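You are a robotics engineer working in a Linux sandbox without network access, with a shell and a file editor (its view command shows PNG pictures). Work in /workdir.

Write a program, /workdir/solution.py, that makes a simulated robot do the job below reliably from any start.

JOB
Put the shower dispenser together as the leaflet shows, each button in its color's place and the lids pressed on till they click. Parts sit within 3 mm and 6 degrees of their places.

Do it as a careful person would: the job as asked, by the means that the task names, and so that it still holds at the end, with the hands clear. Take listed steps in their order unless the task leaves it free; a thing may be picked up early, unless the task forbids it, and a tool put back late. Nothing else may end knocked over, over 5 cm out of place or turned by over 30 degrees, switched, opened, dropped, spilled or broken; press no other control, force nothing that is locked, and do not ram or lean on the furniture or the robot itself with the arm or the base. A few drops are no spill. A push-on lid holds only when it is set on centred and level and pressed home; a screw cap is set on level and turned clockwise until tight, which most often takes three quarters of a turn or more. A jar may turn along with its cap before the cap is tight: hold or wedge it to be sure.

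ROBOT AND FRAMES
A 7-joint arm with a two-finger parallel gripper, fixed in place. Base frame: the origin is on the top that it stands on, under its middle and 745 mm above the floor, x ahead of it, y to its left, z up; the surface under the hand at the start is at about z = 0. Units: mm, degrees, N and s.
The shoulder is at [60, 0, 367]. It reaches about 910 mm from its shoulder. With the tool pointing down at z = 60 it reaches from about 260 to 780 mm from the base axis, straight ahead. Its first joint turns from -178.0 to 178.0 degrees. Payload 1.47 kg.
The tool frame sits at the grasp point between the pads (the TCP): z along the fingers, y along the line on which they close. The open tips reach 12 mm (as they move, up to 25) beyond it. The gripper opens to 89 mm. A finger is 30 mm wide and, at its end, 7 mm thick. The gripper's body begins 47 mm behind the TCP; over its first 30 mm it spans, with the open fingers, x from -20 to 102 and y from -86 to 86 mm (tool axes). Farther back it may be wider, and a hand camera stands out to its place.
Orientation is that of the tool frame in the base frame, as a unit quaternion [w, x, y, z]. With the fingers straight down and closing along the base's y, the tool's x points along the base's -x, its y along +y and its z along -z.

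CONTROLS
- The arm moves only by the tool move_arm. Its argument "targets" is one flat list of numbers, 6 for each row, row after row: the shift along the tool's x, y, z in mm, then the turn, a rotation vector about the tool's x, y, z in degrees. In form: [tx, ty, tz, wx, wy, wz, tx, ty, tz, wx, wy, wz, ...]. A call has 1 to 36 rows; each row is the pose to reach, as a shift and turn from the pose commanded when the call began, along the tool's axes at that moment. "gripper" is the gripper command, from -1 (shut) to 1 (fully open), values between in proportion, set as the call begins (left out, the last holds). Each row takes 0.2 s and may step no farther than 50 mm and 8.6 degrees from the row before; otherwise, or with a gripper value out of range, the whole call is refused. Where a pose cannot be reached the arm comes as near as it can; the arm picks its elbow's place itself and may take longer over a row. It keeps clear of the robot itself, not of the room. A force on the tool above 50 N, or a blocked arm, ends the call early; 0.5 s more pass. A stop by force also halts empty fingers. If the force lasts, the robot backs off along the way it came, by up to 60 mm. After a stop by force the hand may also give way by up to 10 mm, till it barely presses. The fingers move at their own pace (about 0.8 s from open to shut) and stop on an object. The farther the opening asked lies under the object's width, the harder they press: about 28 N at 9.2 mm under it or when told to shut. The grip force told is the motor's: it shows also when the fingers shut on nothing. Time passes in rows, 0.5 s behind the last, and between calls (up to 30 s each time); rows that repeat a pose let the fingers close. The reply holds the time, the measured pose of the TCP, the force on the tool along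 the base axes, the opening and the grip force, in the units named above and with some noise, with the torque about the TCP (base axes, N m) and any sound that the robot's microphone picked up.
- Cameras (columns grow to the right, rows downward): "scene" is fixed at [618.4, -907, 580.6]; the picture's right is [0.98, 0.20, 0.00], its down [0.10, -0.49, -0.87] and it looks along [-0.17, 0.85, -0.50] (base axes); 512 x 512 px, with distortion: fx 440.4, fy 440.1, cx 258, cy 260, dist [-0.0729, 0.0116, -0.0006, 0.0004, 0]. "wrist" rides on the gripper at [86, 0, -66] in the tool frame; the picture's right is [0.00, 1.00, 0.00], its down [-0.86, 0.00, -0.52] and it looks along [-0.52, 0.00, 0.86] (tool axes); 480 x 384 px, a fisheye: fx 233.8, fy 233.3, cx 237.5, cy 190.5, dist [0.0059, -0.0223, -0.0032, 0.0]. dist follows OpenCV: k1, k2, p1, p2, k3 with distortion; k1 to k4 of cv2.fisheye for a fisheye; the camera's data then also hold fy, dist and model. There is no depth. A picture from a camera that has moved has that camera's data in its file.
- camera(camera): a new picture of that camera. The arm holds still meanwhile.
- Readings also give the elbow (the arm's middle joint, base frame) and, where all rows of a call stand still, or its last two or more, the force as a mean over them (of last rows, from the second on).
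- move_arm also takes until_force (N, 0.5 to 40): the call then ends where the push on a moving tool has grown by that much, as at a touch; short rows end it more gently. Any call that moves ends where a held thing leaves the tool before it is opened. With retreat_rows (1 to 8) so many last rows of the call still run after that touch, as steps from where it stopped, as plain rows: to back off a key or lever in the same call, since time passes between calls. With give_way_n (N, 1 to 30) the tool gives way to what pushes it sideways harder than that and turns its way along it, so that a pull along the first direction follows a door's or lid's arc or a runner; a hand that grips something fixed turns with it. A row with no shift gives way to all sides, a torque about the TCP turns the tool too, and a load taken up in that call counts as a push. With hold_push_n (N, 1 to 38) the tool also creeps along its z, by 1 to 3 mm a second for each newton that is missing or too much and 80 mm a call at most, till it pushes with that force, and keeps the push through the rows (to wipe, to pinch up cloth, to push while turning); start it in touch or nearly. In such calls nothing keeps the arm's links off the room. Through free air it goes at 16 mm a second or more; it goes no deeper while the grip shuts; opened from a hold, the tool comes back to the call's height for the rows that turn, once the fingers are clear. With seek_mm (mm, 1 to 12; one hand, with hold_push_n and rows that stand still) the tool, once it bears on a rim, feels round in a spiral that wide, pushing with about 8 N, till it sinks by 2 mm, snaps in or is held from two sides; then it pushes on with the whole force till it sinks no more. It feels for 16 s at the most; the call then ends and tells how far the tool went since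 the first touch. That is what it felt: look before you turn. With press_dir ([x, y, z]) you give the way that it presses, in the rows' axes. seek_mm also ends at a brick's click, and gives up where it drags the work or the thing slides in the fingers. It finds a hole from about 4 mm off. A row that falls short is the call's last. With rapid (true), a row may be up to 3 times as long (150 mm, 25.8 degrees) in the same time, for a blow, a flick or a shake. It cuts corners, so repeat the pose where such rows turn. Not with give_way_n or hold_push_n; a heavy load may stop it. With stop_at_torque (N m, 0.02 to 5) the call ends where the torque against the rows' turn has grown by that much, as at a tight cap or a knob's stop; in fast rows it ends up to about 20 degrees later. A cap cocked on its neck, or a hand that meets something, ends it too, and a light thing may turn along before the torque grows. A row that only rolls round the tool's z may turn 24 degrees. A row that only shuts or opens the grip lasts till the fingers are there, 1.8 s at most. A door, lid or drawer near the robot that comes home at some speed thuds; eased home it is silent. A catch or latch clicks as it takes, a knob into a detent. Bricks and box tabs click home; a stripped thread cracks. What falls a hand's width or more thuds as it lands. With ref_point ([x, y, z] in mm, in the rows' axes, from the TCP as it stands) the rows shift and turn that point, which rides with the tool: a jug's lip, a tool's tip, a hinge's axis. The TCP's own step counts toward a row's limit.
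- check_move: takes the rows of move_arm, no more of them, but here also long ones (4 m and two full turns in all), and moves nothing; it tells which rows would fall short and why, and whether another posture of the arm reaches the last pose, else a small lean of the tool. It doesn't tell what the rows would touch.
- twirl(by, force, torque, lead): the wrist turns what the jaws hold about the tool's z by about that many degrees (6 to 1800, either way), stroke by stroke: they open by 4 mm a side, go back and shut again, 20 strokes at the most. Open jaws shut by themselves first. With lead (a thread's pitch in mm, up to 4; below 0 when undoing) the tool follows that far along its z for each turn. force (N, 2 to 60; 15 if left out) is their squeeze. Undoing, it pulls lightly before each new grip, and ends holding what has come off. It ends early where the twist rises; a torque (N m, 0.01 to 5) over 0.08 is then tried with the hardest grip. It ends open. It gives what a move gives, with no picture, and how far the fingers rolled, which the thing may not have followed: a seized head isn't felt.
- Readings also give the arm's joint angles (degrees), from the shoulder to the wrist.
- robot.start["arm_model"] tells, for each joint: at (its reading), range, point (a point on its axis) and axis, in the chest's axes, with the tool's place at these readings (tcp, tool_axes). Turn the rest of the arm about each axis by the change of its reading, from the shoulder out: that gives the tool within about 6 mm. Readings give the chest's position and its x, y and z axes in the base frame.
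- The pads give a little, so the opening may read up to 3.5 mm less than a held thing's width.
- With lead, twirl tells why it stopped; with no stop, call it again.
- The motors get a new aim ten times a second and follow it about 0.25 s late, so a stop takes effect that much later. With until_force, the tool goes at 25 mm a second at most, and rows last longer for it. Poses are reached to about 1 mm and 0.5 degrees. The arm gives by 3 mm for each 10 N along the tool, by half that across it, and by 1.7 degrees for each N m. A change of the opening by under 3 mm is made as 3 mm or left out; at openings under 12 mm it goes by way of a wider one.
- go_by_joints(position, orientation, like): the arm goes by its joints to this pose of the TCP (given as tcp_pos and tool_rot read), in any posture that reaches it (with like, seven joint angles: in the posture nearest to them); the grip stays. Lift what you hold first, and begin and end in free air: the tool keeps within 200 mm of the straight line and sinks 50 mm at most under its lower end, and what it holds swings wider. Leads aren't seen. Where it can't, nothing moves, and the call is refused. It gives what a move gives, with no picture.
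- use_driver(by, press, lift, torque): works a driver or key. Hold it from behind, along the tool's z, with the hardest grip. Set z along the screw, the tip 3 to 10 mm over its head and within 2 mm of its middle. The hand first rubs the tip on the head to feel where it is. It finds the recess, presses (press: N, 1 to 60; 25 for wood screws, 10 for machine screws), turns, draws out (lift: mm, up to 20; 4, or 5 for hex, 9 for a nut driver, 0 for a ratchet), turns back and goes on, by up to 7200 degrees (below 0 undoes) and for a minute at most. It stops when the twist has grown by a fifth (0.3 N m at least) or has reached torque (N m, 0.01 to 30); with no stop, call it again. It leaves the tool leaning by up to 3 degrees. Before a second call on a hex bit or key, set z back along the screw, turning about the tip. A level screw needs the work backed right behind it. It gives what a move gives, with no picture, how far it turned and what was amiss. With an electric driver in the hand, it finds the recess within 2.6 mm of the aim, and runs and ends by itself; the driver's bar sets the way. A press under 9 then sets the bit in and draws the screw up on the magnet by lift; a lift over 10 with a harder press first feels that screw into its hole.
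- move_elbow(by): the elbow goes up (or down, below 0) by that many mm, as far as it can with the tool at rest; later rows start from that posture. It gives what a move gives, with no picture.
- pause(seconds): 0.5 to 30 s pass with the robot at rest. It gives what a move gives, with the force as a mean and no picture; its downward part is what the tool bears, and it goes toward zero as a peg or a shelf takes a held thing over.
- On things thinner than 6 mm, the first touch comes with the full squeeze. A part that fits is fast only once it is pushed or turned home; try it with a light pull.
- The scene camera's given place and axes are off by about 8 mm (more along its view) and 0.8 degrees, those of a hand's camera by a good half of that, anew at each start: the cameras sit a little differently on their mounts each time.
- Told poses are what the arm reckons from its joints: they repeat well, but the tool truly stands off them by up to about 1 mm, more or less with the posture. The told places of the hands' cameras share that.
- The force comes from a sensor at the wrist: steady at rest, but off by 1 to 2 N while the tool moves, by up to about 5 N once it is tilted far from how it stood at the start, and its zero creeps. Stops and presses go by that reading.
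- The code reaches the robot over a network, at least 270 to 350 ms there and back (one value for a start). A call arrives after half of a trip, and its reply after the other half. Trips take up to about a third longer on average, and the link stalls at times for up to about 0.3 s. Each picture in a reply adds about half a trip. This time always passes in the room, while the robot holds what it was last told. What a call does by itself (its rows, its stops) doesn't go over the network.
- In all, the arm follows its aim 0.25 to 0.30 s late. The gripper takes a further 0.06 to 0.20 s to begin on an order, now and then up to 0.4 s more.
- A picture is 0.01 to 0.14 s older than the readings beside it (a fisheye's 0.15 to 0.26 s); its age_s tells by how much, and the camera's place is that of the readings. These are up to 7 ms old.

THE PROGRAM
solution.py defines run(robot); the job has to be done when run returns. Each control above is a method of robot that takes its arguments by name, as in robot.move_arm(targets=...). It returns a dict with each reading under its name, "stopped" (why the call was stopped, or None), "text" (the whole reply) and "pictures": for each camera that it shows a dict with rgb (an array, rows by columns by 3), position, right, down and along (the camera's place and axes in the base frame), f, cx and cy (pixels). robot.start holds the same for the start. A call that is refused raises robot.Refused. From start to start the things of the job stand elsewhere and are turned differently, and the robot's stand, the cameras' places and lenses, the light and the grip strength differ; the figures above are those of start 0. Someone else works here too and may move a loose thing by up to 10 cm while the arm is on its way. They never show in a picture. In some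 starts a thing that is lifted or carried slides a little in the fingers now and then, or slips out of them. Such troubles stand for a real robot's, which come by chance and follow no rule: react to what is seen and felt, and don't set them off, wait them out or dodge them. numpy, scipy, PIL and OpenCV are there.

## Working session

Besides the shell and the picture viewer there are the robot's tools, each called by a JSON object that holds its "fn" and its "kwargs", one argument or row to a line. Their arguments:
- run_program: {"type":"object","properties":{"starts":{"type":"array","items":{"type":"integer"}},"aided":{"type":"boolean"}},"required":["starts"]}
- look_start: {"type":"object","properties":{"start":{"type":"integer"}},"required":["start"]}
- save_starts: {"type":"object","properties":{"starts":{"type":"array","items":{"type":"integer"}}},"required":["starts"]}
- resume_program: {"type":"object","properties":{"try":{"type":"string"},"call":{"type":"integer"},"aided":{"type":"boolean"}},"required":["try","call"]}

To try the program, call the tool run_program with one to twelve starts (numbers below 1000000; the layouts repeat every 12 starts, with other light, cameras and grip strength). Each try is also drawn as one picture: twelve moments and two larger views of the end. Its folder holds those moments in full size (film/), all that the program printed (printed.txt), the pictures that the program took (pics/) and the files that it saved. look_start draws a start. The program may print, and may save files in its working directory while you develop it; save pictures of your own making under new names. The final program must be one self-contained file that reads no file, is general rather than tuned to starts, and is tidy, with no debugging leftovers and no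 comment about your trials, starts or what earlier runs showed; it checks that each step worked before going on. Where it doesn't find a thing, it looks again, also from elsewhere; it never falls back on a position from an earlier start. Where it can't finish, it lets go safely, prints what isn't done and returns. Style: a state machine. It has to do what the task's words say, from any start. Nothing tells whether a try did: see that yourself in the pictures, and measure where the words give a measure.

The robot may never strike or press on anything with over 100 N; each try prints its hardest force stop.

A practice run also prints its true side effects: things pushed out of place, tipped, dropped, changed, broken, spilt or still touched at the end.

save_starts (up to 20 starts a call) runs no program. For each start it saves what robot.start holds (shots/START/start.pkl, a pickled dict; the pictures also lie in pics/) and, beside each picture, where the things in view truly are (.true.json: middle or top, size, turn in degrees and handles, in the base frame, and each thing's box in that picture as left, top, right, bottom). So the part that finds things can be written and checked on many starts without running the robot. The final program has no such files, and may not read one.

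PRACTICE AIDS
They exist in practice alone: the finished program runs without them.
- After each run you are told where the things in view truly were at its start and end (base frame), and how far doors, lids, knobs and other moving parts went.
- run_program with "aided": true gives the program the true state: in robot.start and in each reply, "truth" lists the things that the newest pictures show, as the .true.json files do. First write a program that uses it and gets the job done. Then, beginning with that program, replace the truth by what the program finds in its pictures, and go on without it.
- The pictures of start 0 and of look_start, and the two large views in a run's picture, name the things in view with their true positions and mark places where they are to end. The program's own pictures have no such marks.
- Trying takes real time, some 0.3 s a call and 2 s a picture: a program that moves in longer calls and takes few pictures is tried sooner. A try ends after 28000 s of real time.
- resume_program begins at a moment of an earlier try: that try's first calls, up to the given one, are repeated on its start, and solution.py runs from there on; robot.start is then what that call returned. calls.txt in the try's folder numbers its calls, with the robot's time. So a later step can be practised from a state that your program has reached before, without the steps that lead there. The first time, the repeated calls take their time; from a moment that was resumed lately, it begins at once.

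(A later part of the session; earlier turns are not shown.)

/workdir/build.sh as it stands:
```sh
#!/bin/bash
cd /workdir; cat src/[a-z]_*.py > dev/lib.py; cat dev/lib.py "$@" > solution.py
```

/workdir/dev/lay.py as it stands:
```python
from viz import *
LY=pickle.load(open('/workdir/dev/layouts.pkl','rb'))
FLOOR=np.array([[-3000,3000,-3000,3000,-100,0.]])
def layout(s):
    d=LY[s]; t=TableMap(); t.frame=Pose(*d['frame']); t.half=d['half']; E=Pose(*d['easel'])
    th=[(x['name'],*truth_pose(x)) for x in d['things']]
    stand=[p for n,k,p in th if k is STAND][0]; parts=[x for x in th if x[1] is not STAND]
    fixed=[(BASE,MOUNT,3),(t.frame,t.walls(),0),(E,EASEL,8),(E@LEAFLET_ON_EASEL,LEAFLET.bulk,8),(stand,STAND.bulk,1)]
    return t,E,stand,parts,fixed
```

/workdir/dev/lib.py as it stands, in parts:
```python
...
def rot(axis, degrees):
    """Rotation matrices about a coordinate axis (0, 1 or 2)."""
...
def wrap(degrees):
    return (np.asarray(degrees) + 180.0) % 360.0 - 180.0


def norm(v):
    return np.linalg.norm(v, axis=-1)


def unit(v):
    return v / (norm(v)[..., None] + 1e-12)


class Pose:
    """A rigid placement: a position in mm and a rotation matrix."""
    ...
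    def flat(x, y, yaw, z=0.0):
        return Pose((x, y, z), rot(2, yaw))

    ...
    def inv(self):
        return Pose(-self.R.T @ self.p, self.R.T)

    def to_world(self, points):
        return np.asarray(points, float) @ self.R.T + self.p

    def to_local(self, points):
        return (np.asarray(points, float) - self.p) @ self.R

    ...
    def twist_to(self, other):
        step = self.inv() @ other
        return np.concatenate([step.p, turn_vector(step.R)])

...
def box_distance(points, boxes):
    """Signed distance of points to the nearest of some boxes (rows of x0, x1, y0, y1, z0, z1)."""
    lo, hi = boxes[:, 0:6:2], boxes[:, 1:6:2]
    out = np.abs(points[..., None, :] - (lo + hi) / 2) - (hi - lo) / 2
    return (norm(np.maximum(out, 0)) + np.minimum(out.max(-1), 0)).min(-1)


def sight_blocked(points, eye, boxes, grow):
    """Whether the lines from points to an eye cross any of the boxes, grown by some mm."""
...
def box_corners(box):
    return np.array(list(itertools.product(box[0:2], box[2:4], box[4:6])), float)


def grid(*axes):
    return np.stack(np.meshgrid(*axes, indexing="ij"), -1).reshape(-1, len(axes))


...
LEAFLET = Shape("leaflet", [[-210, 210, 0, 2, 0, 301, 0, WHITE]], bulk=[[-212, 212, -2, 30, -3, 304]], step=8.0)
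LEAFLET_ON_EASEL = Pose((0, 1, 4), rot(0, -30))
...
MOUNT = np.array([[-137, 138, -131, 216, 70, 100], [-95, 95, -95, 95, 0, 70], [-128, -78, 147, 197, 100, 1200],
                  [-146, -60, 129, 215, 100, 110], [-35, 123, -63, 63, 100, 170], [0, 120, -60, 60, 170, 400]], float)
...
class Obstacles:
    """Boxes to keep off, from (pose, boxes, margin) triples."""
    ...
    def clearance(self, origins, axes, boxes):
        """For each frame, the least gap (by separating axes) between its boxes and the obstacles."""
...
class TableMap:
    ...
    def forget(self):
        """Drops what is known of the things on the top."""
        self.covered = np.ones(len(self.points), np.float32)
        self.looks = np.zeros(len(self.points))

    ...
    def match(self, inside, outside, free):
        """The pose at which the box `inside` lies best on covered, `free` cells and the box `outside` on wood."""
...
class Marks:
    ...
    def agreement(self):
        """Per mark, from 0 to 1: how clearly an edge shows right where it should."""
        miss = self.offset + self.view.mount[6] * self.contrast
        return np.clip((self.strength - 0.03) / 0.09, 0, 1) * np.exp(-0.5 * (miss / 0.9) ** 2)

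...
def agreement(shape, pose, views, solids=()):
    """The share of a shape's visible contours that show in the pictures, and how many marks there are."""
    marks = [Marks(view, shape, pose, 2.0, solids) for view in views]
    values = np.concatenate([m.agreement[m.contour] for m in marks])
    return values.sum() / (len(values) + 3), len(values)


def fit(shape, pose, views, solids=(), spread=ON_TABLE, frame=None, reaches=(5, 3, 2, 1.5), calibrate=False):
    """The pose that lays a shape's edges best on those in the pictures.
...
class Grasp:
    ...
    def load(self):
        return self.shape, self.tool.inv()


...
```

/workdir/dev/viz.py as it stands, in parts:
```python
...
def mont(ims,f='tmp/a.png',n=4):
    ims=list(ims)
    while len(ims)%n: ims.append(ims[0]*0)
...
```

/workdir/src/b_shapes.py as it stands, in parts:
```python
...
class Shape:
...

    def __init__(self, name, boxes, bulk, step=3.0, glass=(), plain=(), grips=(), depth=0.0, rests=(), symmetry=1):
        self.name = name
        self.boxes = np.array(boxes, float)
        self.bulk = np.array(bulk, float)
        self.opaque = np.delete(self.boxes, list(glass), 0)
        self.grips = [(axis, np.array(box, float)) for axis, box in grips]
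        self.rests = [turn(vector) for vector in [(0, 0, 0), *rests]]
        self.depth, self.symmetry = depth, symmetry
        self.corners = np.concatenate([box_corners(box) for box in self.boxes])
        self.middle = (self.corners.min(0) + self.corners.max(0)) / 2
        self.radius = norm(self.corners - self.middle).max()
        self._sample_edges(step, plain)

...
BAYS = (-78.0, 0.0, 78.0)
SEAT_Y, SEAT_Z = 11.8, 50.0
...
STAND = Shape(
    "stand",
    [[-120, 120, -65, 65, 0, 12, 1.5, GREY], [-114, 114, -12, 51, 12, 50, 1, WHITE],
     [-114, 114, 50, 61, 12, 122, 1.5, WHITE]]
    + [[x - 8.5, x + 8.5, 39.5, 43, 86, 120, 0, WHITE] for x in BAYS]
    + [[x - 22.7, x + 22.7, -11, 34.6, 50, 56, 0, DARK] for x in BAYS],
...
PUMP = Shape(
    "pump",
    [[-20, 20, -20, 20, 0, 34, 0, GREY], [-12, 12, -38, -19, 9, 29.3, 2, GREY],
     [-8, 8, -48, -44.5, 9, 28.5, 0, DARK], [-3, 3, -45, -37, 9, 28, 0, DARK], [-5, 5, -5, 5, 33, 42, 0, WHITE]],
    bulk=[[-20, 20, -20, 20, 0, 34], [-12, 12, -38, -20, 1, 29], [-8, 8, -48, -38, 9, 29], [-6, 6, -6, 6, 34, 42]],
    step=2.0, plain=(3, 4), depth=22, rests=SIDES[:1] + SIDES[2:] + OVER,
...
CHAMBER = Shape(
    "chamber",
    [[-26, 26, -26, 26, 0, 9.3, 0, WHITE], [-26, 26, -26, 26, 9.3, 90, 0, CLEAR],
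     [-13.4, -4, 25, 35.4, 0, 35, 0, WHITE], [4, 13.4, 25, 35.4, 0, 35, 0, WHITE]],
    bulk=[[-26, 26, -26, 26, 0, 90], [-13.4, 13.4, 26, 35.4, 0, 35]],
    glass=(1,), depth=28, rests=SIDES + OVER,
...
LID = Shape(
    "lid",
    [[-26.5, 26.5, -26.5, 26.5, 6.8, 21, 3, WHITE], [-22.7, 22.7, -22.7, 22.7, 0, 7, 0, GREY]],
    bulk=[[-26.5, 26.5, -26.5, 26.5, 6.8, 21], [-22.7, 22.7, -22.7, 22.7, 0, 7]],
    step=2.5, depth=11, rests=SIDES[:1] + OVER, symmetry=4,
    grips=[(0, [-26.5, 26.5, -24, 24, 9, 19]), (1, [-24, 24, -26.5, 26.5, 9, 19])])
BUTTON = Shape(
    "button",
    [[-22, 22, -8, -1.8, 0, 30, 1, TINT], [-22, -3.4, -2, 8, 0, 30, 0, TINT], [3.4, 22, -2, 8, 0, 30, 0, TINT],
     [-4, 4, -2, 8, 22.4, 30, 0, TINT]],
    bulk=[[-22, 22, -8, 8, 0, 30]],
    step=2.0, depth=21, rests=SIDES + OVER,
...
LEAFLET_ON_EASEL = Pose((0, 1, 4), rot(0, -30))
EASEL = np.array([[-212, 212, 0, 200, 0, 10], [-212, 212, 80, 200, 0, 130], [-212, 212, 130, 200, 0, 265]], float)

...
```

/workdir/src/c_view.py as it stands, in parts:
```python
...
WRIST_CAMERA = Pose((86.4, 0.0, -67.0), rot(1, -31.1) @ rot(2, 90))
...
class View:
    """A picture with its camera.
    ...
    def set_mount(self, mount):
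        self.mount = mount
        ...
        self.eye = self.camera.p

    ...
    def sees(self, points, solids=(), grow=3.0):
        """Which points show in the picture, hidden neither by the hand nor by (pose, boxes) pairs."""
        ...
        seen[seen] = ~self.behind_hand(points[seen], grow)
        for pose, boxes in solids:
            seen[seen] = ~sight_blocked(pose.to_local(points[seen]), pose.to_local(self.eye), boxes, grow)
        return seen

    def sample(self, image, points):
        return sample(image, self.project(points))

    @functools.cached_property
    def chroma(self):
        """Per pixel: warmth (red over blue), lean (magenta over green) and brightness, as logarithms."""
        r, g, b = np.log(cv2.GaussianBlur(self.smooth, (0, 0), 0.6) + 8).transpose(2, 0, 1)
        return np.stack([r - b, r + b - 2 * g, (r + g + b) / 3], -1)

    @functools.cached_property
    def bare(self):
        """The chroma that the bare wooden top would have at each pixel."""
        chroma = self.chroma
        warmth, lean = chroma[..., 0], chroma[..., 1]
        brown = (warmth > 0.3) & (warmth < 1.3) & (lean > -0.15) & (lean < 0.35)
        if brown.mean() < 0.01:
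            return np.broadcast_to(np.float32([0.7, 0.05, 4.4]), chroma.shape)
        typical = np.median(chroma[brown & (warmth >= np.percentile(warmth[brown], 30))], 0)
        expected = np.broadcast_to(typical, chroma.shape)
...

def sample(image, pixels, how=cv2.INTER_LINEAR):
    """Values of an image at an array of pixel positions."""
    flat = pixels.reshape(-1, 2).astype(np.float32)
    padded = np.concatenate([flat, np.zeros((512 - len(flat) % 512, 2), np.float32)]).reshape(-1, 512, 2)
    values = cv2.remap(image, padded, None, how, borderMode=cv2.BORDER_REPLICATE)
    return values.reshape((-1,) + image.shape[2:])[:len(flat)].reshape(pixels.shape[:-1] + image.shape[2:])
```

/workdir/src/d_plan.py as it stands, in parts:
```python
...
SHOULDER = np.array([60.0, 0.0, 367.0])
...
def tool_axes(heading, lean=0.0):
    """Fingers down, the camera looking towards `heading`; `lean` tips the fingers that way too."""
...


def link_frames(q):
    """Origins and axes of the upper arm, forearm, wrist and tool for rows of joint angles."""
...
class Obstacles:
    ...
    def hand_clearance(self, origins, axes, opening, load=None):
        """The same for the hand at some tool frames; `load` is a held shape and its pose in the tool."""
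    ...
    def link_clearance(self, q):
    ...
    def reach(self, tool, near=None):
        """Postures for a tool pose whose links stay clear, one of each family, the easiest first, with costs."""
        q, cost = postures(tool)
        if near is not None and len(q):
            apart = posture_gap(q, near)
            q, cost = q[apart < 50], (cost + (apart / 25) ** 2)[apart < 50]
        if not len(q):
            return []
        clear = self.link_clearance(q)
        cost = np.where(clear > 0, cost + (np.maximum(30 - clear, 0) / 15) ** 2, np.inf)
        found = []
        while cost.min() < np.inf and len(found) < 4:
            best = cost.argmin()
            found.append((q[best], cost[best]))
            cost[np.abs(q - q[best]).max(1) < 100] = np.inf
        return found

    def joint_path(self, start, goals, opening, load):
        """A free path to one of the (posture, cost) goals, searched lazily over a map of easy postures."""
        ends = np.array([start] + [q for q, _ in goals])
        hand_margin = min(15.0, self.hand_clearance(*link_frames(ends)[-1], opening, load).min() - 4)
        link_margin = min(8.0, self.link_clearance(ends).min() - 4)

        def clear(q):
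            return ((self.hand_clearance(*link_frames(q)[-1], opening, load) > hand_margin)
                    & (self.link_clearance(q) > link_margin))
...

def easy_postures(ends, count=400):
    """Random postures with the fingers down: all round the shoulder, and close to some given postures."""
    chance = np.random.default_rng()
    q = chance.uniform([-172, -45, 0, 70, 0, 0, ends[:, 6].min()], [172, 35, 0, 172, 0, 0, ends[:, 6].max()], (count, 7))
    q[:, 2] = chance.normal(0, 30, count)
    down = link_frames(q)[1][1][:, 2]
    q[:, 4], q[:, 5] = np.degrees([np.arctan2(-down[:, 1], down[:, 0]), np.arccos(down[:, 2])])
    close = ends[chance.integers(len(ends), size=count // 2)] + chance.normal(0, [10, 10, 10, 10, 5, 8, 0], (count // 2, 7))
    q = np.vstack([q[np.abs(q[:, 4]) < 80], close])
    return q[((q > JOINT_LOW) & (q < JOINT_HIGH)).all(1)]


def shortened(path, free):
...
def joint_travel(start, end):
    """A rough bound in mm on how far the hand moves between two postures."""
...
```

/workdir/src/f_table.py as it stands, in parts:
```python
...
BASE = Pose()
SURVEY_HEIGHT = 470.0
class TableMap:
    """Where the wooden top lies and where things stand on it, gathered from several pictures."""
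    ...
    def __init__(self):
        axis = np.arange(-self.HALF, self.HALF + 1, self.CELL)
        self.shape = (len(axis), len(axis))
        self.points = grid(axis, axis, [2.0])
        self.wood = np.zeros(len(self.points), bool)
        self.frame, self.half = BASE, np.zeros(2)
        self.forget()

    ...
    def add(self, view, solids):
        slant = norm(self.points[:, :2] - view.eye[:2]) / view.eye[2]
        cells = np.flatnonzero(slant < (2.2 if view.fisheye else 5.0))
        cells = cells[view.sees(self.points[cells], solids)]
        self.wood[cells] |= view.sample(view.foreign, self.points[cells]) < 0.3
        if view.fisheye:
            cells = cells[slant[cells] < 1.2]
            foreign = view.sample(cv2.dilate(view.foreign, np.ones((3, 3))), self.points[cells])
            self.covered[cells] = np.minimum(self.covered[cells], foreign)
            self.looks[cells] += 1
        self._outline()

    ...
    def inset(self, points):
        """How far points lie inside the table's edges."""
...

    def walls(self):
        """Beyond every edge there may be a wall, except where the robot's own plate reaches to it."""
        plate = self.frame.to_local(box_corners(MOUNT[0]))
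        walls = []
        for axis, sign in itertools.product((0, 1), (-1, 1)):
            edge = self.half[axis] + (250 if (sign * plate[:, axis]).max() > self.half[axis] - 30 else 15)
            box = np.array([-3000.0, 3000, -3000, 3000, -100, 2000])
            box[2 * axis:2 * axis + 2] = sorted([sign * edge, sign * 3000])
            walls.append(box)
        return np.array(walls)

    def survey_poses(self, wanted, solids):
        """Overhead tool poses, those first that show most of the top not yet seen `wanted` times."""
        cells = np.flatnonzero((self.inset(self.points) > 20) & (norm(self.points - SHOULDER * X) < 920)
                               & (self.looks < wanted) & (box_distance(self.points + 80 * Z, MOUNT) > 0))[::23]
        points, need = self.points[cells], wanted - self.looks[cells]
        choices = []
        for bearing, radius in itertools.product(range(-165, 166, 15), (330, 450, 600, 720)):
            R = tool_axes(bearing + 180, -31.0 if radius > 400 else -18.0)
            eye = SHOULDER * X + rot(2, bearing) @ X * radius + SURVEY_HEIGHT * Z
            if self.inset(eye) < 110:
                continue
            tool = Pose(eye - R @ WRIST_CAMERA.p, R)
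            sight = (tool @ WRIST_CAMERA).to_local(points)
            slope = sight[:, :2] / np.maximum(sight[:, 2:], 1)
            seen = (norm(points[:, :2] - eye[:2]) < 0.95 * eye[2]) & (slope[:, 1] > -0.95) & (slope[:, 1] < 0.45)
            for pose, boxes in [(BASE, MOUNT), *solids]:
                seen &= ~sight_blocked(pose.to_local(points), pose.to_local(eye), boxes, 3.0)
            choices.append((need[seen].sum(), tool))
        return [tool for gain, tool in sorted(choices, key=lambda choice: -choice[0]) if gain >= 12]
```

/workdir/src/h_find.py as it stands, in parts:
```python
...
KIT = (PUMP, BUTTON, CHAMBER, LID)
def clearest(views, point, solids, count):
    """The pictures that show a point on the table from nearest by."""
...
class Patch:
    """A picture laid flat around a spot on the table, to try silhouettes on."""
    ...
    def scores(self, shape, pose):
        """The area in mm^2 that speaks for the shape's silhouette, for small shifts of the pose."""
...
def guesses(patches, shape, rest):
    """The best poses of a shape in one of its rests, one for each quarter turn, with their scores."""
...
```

View /workdir/tmp/a.png

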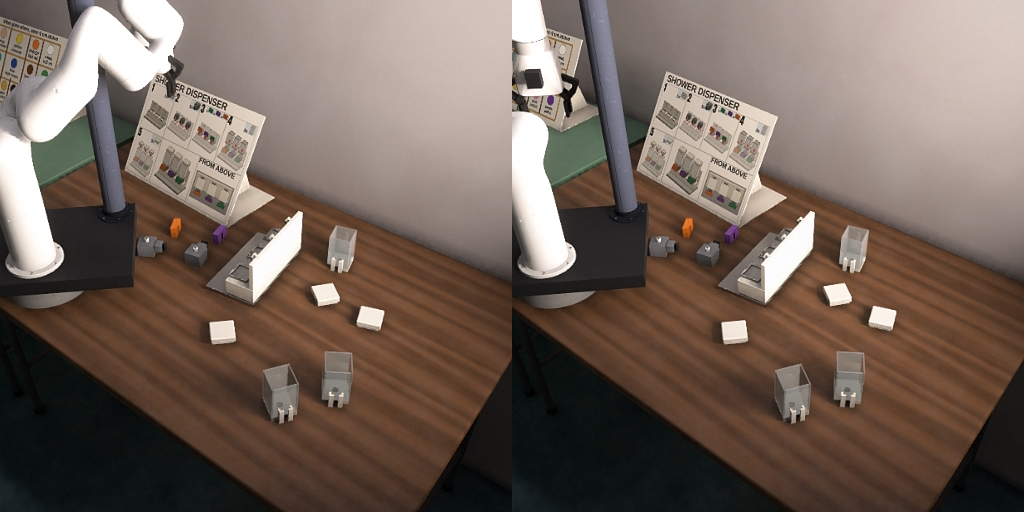

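```bash
cd /workdir; export OMP_NUM_THREADS=1; python - <<'E'
s=open('src/d_plan.py').read()
a=s.index("    def joint_path("); b=s.index("def easy_postures")
s=s[:a]+'''    def joint_path(self, start, goal, opening, load):
        """A free path between two postures, searched lazily over a map of easy postures, or None."""
        ends = np.array([goal, start])
        hand_margin = min(15.0, self.hand_clearance(*link_frames(ends)[-1], opening, load).min() - 4)
        link_margin = min(8.0, self.link_clearance(ends).min() - 4)

        def clear(q):
            return ((self.hand_clearance(*link_frames(q)[-1], opening, load) > hand_margin)
                    & (self.link_clearance(q) > link_margin))

        def free(a, b):
            q = np.linspace(a, b, int(joint_travel(a, b) / 25) + 2)
            return clear(q[len(q) % 5::5]).all() and clear(q).all()

        if free(start, goal):
            return [start, goal]
        nodes = easy_postures(ends)
        nodes = np.vstack([ends, nodes[clear(nodes)]])
        ahead = joint_travel(nodes, start)
        queue, leads_to, checks = [(0.0, 0.0, 0, 0)], {}, 0
        while queue and checks < 700:
            _, length, node, parent = heapq.heappop(queue)
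            if node in leads_to:
                continue
            checks += 1
            if not free(nodes[parent], nodes[node]):
                continue
            leads_to[node] = parent
            if node == 1:
                chain = [node]
                while chain[-1]:
                    chain.append(leads_to[chain[-1]])
                return shortened(list(nodes[chain]), free)
            steps = joint_travel(nodes[node], nodes) + 60
            for other in {1, *np.argsort(steps)[:25]}:
                heapq.heappush(queue, (length + steps[other] + 1.5 * ahead[other], length + steps[other], other, node))
        return None


'''+s[b:]
s=s.replace("len(found) < 4","len(found) < 6").replace("q[len(q) % 5::5]","q[(len(q) - 1) % 5::5]")
open('src/d_plan.py','w').write(s)

s=open('src/c_view.py').read()
s=s.replace('''

def sample(image''','''
    @functools.cached_property
    def unlike_wall(self):
        """Per pixel, 1 where it is too green or too blue to show a wall."""
        return ((self.chroma[..., 0] < -0.25) | (self.chroma[..., 1] - self.bare[..., 1] < -0.25)).astype(np.float32)


def sample(image''')
open('src/c_view.py','w').write(s)

s=open('src/f_table.py').read()
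s=s.replace("        self.frame, self.half = BASE, np.zeros(2)\n","        self.open = np.zeros(len(self.points), bool)\n        self.frame, self.half = BASE, np.zeros(2)\n")
s=s.replace("        if view.fisheye:\n            cells = cells[slant","        self.open[cells] |= view.sample(view.unlike_wall, self.points[cells]) > 0.5\n        if view.fisheye:\n            cells = cells[slant")
a=s.index("    def walls(")
s=s[:a]+'''    def walls(self):
        """Boxes beyond the edges: a wall right there, unless the floor or another table was seen past the edge."""
        plate, seen = self.frame.to_local(box_corners(MOUNT[0])), self.frame.to_local(self.points[self.open])
        walls = []
        for axis, sign in itertools.product((0, 1), (-1, 1)):
            beyond = sign * seen[:, axis] - self.half[axis]
            past = (beyond > 100) & (beyond < 200) & (np.abs(seen[:, 1 - axis]) < self.half[1 - axis])
            if (sign * plate[:, axis]).max() > self.half[axis] - 30:
                limits = [(280, 2000)]
            else:
                limits = [(50, 290), (170, 2000)] if past.sum() * self.CELL ** 2 > 15000 else [(15, 2000)]
            for gap, height in limits:
                box = np.array([-3000.0, 3000, -3000, 3000, -100, height])
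                box[2 * axis:2 * axis + 2] = sorted([sign * (self.half[axis] + gap), sign * 3000])
                walls.append(box)
        return np.array(walls)

    def survey_poses(self, focus, radius, solids):
        """Overhead tool poses with the area in mm^2 that each would show of the top not yet seen twice, best first."""
        wanted = (self.looks < 2) & (self.inset(self.points) > 20) & (norm(self.points - focus) < radius)
        points = self.points[wanted & (norm(self.points - SHOULDER * X) < 920)][::23]
        choices = []
        for bearing, reach in itertools.product(range(0, 360, 15), (260, 330, 450, 600, 720)):
            R = tool_axes(bearing + 180, -31.0 if reach > 400 else -18.0)
            eye = SHOULDER * X + rot(2, bearing) @ X * reach + SURVEY_HEIGHT * Z
            tool = Pose(eye - R @ WRIST_CAMERA.p, R)
            sight = (tool @ WRIST_CAMERA).to_local(points)
            slope = sight[:, :2] / np.maximum(sight[:, 2:], 1)
            slant = norm(points[:, :2] - eye[:2]) / eye[2]
            seen = (slant < 1.0) & (slope[:, 1] > -0.95) & (slope[:, 1] < 0.45)
            for pose, boxes in solids:
                seen[seen] = ~sight_blocked(pose.to_local(points[seen]), pose.to_local(eye), boxes, 3.0)
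            if self.inset(eye) > 0:
                choices.append(((1.2 - 0.4 * slant[seen]).sum() * 23 * self.CELL ** 2, tool))
        return sorted(choices, key=lambda choice: -choice[0])
'''
open('src/f_table.py','w').write(s)
E
./build.sh; cat > tmp/n.py <<'E'
import sys; sys.path.insert(0,'dev')
from lay import *
ims=[]
for s in range(12):
    raw=pickle.load(open(f'runs/011_start{s}/survey.pkl','rb'))
    views=[View(p,88.8) for p in raw[1:]]
    t=TableMap(); S=[(BASE,MOUNT)]; t.add(View(raw[0]),S)
    for v in views: t.add(v,S)
    print(s,len(t.walls()))
    im=np.stack([t.open*255,(t.inset(t.points)>0)*100,(box_distance(t.frame.to_local(t.points)+[0,0,400],t.walls())<0)*120],-1).reshape(*t.shape,3).astype(np.uint8)
    ims.append(cv2.resize(np.rot90(im).copy(),None,fx=.7,fy=.7))
mont(ims)
# leaflet bars
raw=pickle.load(open(f'runs/011_start5/survey.pkl','rb')); views=[View(p,88.8,np.array([-3.2,3.6,-5.3,0,0,-0.14,0.8])) for p in raw[1:]]
t,E,stand,parts,fixed=layout(5); L=fit(LEAFLET,E@LEAFLET_ON_EASEL,views)
g=grid(np.arange(0,215,.5),[0],np.arange(0,130,.5)); o=[]
for v in (views[1],views[3],views[5]):
    im=np.rot90(v.sample(v.rgb,L.to_world(g)).reshape(430,260,3))[...,::-1].copy()
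    for x in range(0,215,20):
        for z in range(0,130,20): cv2.circle(im,(2*x,259-2*z),1,(255,0,0),-1)
    o.append(im)
a=cv2.imread('tmp/a.png'); o=np.hstack(o); o=cv2.resize(o,(a.shape[1],int(260*a.shape[1]/o.shape[1])))
cv2.imwrite('tmp/a.png',np.vstack([a,o]))
E
python tmp/n.py | tr '\n' ';'
```

```text
0 5;1 5;2 5;3 6;4 6;5 5;6 5;7 5;8 5;9 5;10 5;11 5;
```

View /workdir/tmp/a.png

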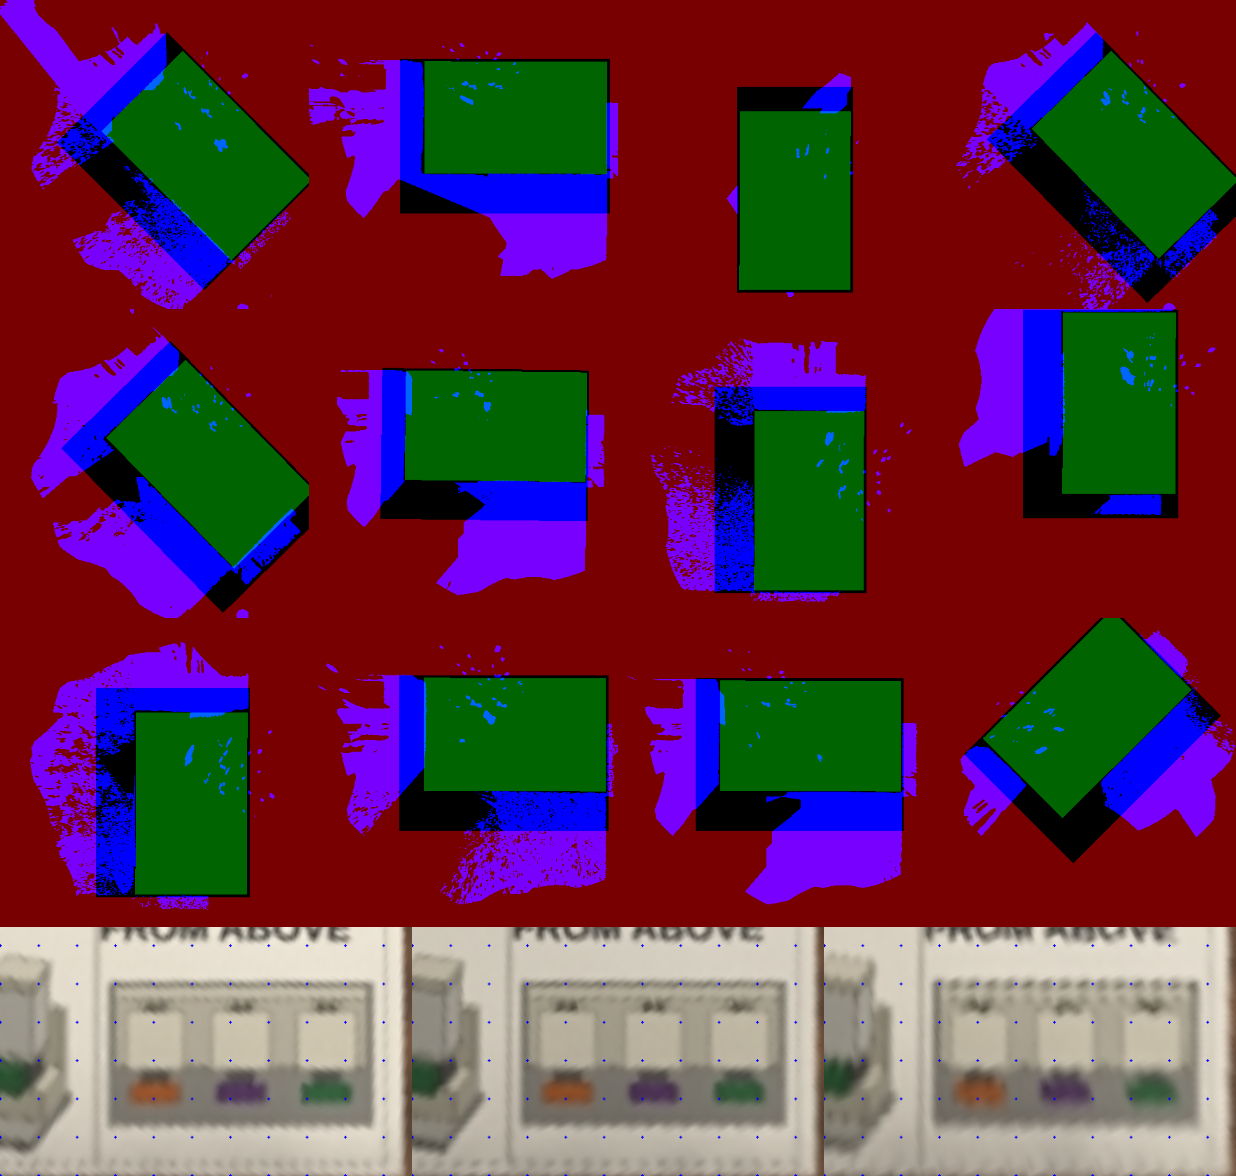

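```bash
cd /workdir; export OMP_NUM_THREADS=1
cat >> src/h_find.py <<'E'


def hue(pairs):
    """The direction of the strong colour at some points, from (view, points) pairs; None if there is none."""
    weights = np.concatenate([view.sample(view.vivid, points) for view, points in pairs])
    chroma = np.concatenate([view.sample(view.chroma, points)[:, :2] for view, points in pairs])
    return unit(weights @ (chroma - [0.15, 0])) if weights.mean() > 0.1 else None


def detail(shape, pose, views, solids=()):
    """How well the shape's light and dark marks show where they should; below 0 if they are missing."""
    total = 0.0
    for view, (normal, inner, outer, sign) in itertools.product(views, shape.signs):
        sight = pose.to_local(view.eye) - inner.mean(0)
        points = np.vstack([inner, outer])
        seen = view.sees(pose.to_world(points), solids, grow=1.0)
        if unit(sight) @ normal < 0.2 or seen[:len(inner)].mean() < 0.7 or seen[len(inner):].mean() < 0.45:
            continue
        light = view.sample(view.lightness, pose.to_world(points))
        step = light[:len(inner)][seen[:len(inner)]].mean() - light[len(inner):][seen[len(inner):]].mean()
        total += np.clip((step * sign - 0.07) / 0.1, -1, 1) * min(unit(sight) @ normal * 300 / norm(sight), 1)
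    return total


class Part:
    def __init__(self, shape, pose, hue=None):
        self.shape, self.pose, self.hue = shape, pose, hue

    @property
    def spot(self):
        return self.pose.to_world(self.shape.middle) * [1, 1, 0]


def recognise(spot, views, solids, shapes=KIT):
    """The part that lies near a spot on the table, or None."""
    views = clearest(views, spot, solids, 3)
    if not views:
        return None
    patches = [Patch(view, spot, solids) for view in views]
    around = spot + grid(np.linspace(-20, 20, 9), np.linspace(-20, 20, 9), [10])
    vivid = np.mean([view.sample(view.vivid, around) for view in views])
    shapes = [shape for shape in shapes if (vivid > 0.02 if shape is BUTTON else vivid < 0.25)]
    trials = [(score * (1.0 if rest == 0 else 0.9), shape, rest, pose) for shape in shapes
              for rest in range(len(shape.rests)) for score, pose in guesses(patches, shape, rest)]
    trials.sort(key=lambda trial: -trial[0])
    best = (0.0, None)
    for _, shape, rest, pose in [trial for trial in trials[:12] if trial[0] > max(0.7 * trials[0][0], 100)]:
        pose = fit(shape, pose, views, solids, reaches=(3, 2, 1.5))
        area = np.mean([patch.scores(shape, pose)[Patch.SLIDE, Patch.SLIDE] for patch in patches])
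        share = agreement(shape, pose, views, solids)[0]
        merit = area * (1.0 + share + 0.15 * detail(shape, pose, views, solids) / len(views)) * (1.0 if rest == 0 else 0.9)
        if share > 0.35 and area > 0.1 * shape.radius ** 2 and merit > best[0]:
            best = merit, Part(shape, pose)
    part = best[1]
    if part and part.shape is BUTTON:
        inside = part.pose.to_world(grid(np.linspace(-18, 18, 7), [-4, 4], [6, 15, 24]))
        part.hue = hue([(view, inside) for view in views])
        return None if part.hue is None else part
    return part
E
cat > src/j_scene.py <<'E'


# ---------------------------------------------------------------- what is where

GROUND = np.array([[-3000, 3000, -3000, 3000, -100, 0]], float)


class Seat:
    """A part's place on the stand. The part first meets its guides `entry` mm above it."""

    def __init__(self, shape, bay, y, z, entry):
        self.shape, self.bay, self.entry = shape, bay, entry
        self.local = Pose((BAYS[bay], y, z))
        self.hue = None
        self.filled = False

    def takes(self, part, seats):
        if part.shape is not self.shape or part.hue is None:
            return part.shape is self.shape
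        return self is max((seat for seat in seats if seat.hue is not None), key=lambda seat: seat.hue @ part.hue)

    def __str__(self):
        return f"{('left', 'middle', 'right')[self.bay]} {self.shape.name}"


class Scene:
    """The table, the stand with its seats in the leaflet's order, the leaflet and the loose parts."""

    def __init__(self):
        self.table = TableMap()
        self.views = []
        self.stand = self.leaflet = None
        self.loose = []
        self.seats = [Seat(shape, bay, *place) for shape, *place in (
            (PUMP, SEAT_Y, SEAT_Z, 6.0), (BUTTON, SEAT_Y - 46.3, SEAT_Z + 6.6, 22.7),
            (CHAMBER, SEAT_Y, SEAT_Z + 34, 36.0), (LID, SEAT_Y, SEAT_Z + 117.2, 6.8)) for bay in range(3)]

    @property
    def easel(self):
        return self.leaflet @ LEAFLET_ON_EASEL.inv()

    def built(self):
        return [(self.stand @ seat.local, seat.shape.bulk) for seat in self.seats if seat.filled]

    def fixtures(self):
        solids = [(BASE, MOUNT)]
        if self.leaflet:
            solids += [(self.leaflet, LEAFLET.bulk), (self.easel, EASEL)]
        return solids + ([(self.stand, STAND.bulk), *self.built()] if self.stand else [])

    def others(self, part=None):
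        return [(other.pose, other.shape.bulk) for other in self.loose if other is not part]

    def obstacles(self, without=None, floor=1.0):
        """Everything but one loose part; until the leaflet and the stand are found, all under their height."""
        solids = [(BASE, GROUND, floor if self.leaflet and self.stand else 290.0)]
        solids += [(pose, boxes, 8.0 if boxes is EASEL else 2.0) for pose, boxes in self.fixtures() + self.others(without)]
        return Obstacles(solids + [(self.table.frame, self.table.walls(), 0.0)])

    def missing(self):
        """How many parts are still needed but not known to lie anywhere."""
        free = [seat for seat in self.seats if not seat.filled]
        for part in self.loose:
            free = [seat for seat in free if seat is not next((s for s in free if s.takes(part, self.seats)), None)]
        return len(free)

    def add(self, view):
        self.views.append(view)
        self.table.add(view, self.fixtures())

    def redraw(self, mount):
        self.table.forget()
        for view in self.views:
            view.set_mount(mount)
            self.table.add(view, self.fixtures())

    def footprint(self, pose, boxes, margin):
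        near = np.flatnonzero(norm(self.table.points - pose.p) < 400)
        heights = np.array([[0, 0, 0], [0, 0, 15], [0, 0, 30]])
        covered = np.zeros(len(self.table.points), bool)
        covered[near] = box_distance(pose.to_local(self.table.points[near, None] + heights), boxes).min(1) < margin
        return covered

    def find_leaflet(self):
        free = np.ones(len(self.table.points), bool)
        pose = self.table.match([-205, 205, 0, 130], [-235, 235, -30, 60], free) @ LEAFLET_ON_EASEL
        pose = fit(LEAFLET, pose, self.views, self.fixtures(), reaches=(10, 8, 6, 4, 3, 2))
        self.leaflet = pose if agreement(LEAFLET, pose, self.views, self.fixtures())[0] > 0.3 else None
        return self.leaflet

    def find_stand(self, calibrate):
        """Finds the stand in the overviews, either way round."""
        self.stand, mount = None, self.views[0].mount
        free = ~self.footprint(self.easel, np.array([[-215, 215, 0, 300, 0, 10.0]]), 5)
        rough, best = self.table.match([-120, 120, -65, 65], [-140, 140, -85, 85], free), (0.4, None, mount)
        for yaw in (0, 180):
            pose = fit(STAND, rough @ Pose.flat(0, 0, yaw), self.views, self.fixtures(), reaches=(8, 6, 4, 3, 2, 1.5),
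                       calibrate=calibrate)
            built = [(pose @ seat.local, seat.shape.bulk) for seat in self.seats if seat.filled]
            share = agreement(STAND, pose, self.views, self.fixtures() + built)[0]
            best = max(best, (share, pose, self.views[0].mount), key=lambda trial: trial[0])
            for view in self.views:
                view.set_mount(mount)
        _, self.stand, mount = best
        self.redraw(mount)
        return self.stand

    def read_leaflet(self, views):
        """Takes the buttons' colours, from left to right, from the leaflet's plan view."""
        bars = [self.leaflet.to_world(grid(x + np.linspace(-14, 14, 15), [0], np.linspace(34, 54, 11))) for x in PLAN_BARS]
        solids = [solid for solid in self.fixtures() if solid[1] is not EASEL and solid[0] is not self.leaflet]
        views = [view for view in views if view.sees(np.vstack(bars), solids).all()
                 and unit(self.leaflet.to_local(view.eye))[1] < -0.3]
        for view in sorted(views, key=lambda view: norm(view.eye - bars[1][0])):
            hues = [hue([(view, bar)]) for bar in bars]
            if all(h is not None for h in hues) and all(a @ b < 0.8 for a, b in itertools.combinations(hues, 2)):
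                for seat in self.seats:
                    seat.hue = hues[seat.bay] if seat.shape is BUTTON else None
                return True
        return False

    def find_parts(self):
        """Makes out the loose parts wherever the overviews show the top covered by something unknown."""
        table = self.table
        unknown = (table.covered > 0.5) & (table.looks > 0) & (table.inset(table.points) > 12)
        unknown &= ~self.footprint(self.stand, STAND.bulk[:1], 8) & ~self.footprint(self.easel, EASEL[:1], 8)
        for pose, boxes in self.others():
            unknown &= ~self.footprint(pose, boxes, 14)
        for _ in range(30):
            thickness = cv2.distanceTransform(unknown.reshape(table.shape).astype(np.uint8), cv2.DIST_L2, 5)
            thickness = cv2.blur(thickness, (3, 3)).ravel() * unknown
            if thickness.max() < 1.0 or not self.missing():
                break
            spot = table.points[thickness.argmax()]
            part = recognise(spot, self.views, self.fixtures() + self.others())
            unknown &= norm(table.points - spot) > 18
            before = self.missing()
            if part and self.obstacles(floor=-50).clearance(part.pose.p[None], part.pose.R[None], part.shape.bulk)[0] > -6:
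                self.loose.append(part)
                unknown &= ~self.footprint(part.pose, part.shape.bulk, 14)
                if self.missing() == before:
                    self.loose.pop()
E
python - <<'E'
s=open('/workdir/src/b_shapes.py').read()
s=s.replace("EASEL = np.array","PLAN_BARS = (81.0, 126.0, 170.0)\nEASEL = np.array")
s=s.replace("rests=(), symmetry=1):","rests=(),\n                 signs=(), symmetry=1):")
s=s.replace("        self.depth, self.symmetry = depth, symmetry\n","        self.depth, self.signs, self.symmetry = depth, signs, symmetry\n")
open('/workdir/src/b_shapes.py','w').write(s)
s=open('/workdir/src/c_view.py').read()
s=s.replace('''    @functools.cached_property
    def bare(self):''','''    @functools.cached_property
    def lightness(self):
        return np.log(self.smooth + 8).mean(-1)

    @functools.cached_property
    def bare(self):''')
open('/workdir/src/c_view.py','w').write(s)
E
./build.sh; cat > dev/score.py <<'E'
from lay import *
def compare(scene,s,verbose=True):
    t,E,stand,parts,fixed=layout(s%12); out=[]; errs=[]
    left=list(scene.loose)
    for n,shape,P in parts:
        c=[p for p in left if p.shape is shape and norm(p.spot[:2]-P.to_world(shape.middle)[:2])<15]
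        if not c: out.append(f'MISSING {n} {P.p[:2].round()}'); continue
        p=c[0]; left.remove(p); tw=P.twist_to(p.pose); per=360/shape.symmetry
        dy=(wrap(p.pose.yaw-P.yaw)+per/2)%per-per/2
        if p.pose.R[2,2]<.9: out.append(f'REST {n} {P.p[:2].round()} {p.pose.R[2].round()}')
        elif abs(dy)>5: out.append(f'YAW {n} {round(dy)}')
        else: errs.append(norm(tw[:2]))
        if shape is BUTTON and not scene.seats[3+['orange','purple','green'].index(n.split()[0])].takes(p,scene.seats): out.append(f'HUE {n}')
    out+=[f'EXTRA {p.shape.name} {p.spot.round()}' for p in left]
    return out,np.round(np.max(errs),1)
E
cat > tmp/n.py <<'E'
import sys; sys.path.insert(0,'dev')
from score import *
for s in [0,1,3,4,5,6,7,8,9,10,11]:
    raw=pickle.load(open(f'runs/011_start{s}/survey.pkl','rb')); t0=time.time()
    sc=Scene(); sc.table.add(View(raw[0]),sc.fixtures())
    for p in raw[1:]: sc.add(View(p,88.8))
    ok=[bool(sc.find_leaflet()),bool(sc.find_stand(True)),sc.read_leaflet(sc.views)]; t1=time.time()
    sc.find_parts()
    print(s,ok,sc.missing(),compare(sc,s),round(t1-t0),round(time.time()-t1))
E
python tmp/n.py | sed 's/np.float64//g'
```

```text
0 [True, True, True] 0 (['YAW orange button 179'], (5.9)) 8 18
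1 [True, True, True] 0 (['YAW green button -180'], (0.9)) 8 15
3 [True, True, True] 0 (['YAW orange button -179'], (4.2)) 7 12
4 [True, True, True] 0 (['YAW green button 179'], (2.9)) 8 17
5 [True, True, True] 0 (['YAW orange button 180', 'YAW purple button -179'], (1.7)) 9 16
6 [True, True, True] 0 ([], (2.4)) 8 16
7 [True, True, True] 0 ([], (2.8)) 8 16
8 [True, True, True] 0 ([], (4.2)) 8 15
9 [True, True, True] 0 (['YAW green button 179'], (1.7)) 10 16
10 [True, True, True] 1 (['MISSING green button [-161.  180.]'], (4.5)) 8 17
11 [True, True, True] 1 (['YAW orange button -179', 'YAW green button 180', 'MISSING pump [-204.    9.]'], (1.7)) 9 16
```

```bash
cd /workdir; export OMP_NUM_THREADS=1; cat > tmp/n.py <<'E'
import sys; sys.path.insert(0,'dev')
from viz import *
o=[]
for s in range(32):
    d=pickle.load(open(f'shots/{s}/start.pkl','rb')); w,x,y,z=d['tool_rot']
    P=Pose(d['tcp_pos'],Rotation.from_quat([x,y,z,w]).as_matrix()); v=View(d['pictures']['wrist'],89)
    o.append(P.twist_to(v.tool))
print(d['tool_rot'],d['tcp_pos'],d['pictures']['wrist']['position'],d['pictures']['wrist']['right'],d.keys()); o=np.array(o); np.set_printoptions(precision=3);print(o.mean(0),o.std(0))
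d=pickle.load(open('runs/005_start5/pump_hand.pkl','rb'));print(d.keys())
E
python tmp/n.py
```

```text
[0.0, 0.001, 1.0, 0.0] [451.4, 103.4, 291.5] [364.9 103.7 358.6] [0. 1. 0.] dict_keys(['stopped', 'text', 'time_s', 'tcp_pos', 'tool_rot', 'ft_force', 'ft_torque', 'width', 'finger_force', 'joint angles', 'elbow', 'chest position', 'chest axes', 'pictures', 'arm_model'])
[-0.037  0.011 -0.113 -0.013 -0.026  0.034] [0.242 0.243 0.23  0.057 0.053 0.057]
dict_keys(['stopped', 'text', 'taken', 'pictures'])
```

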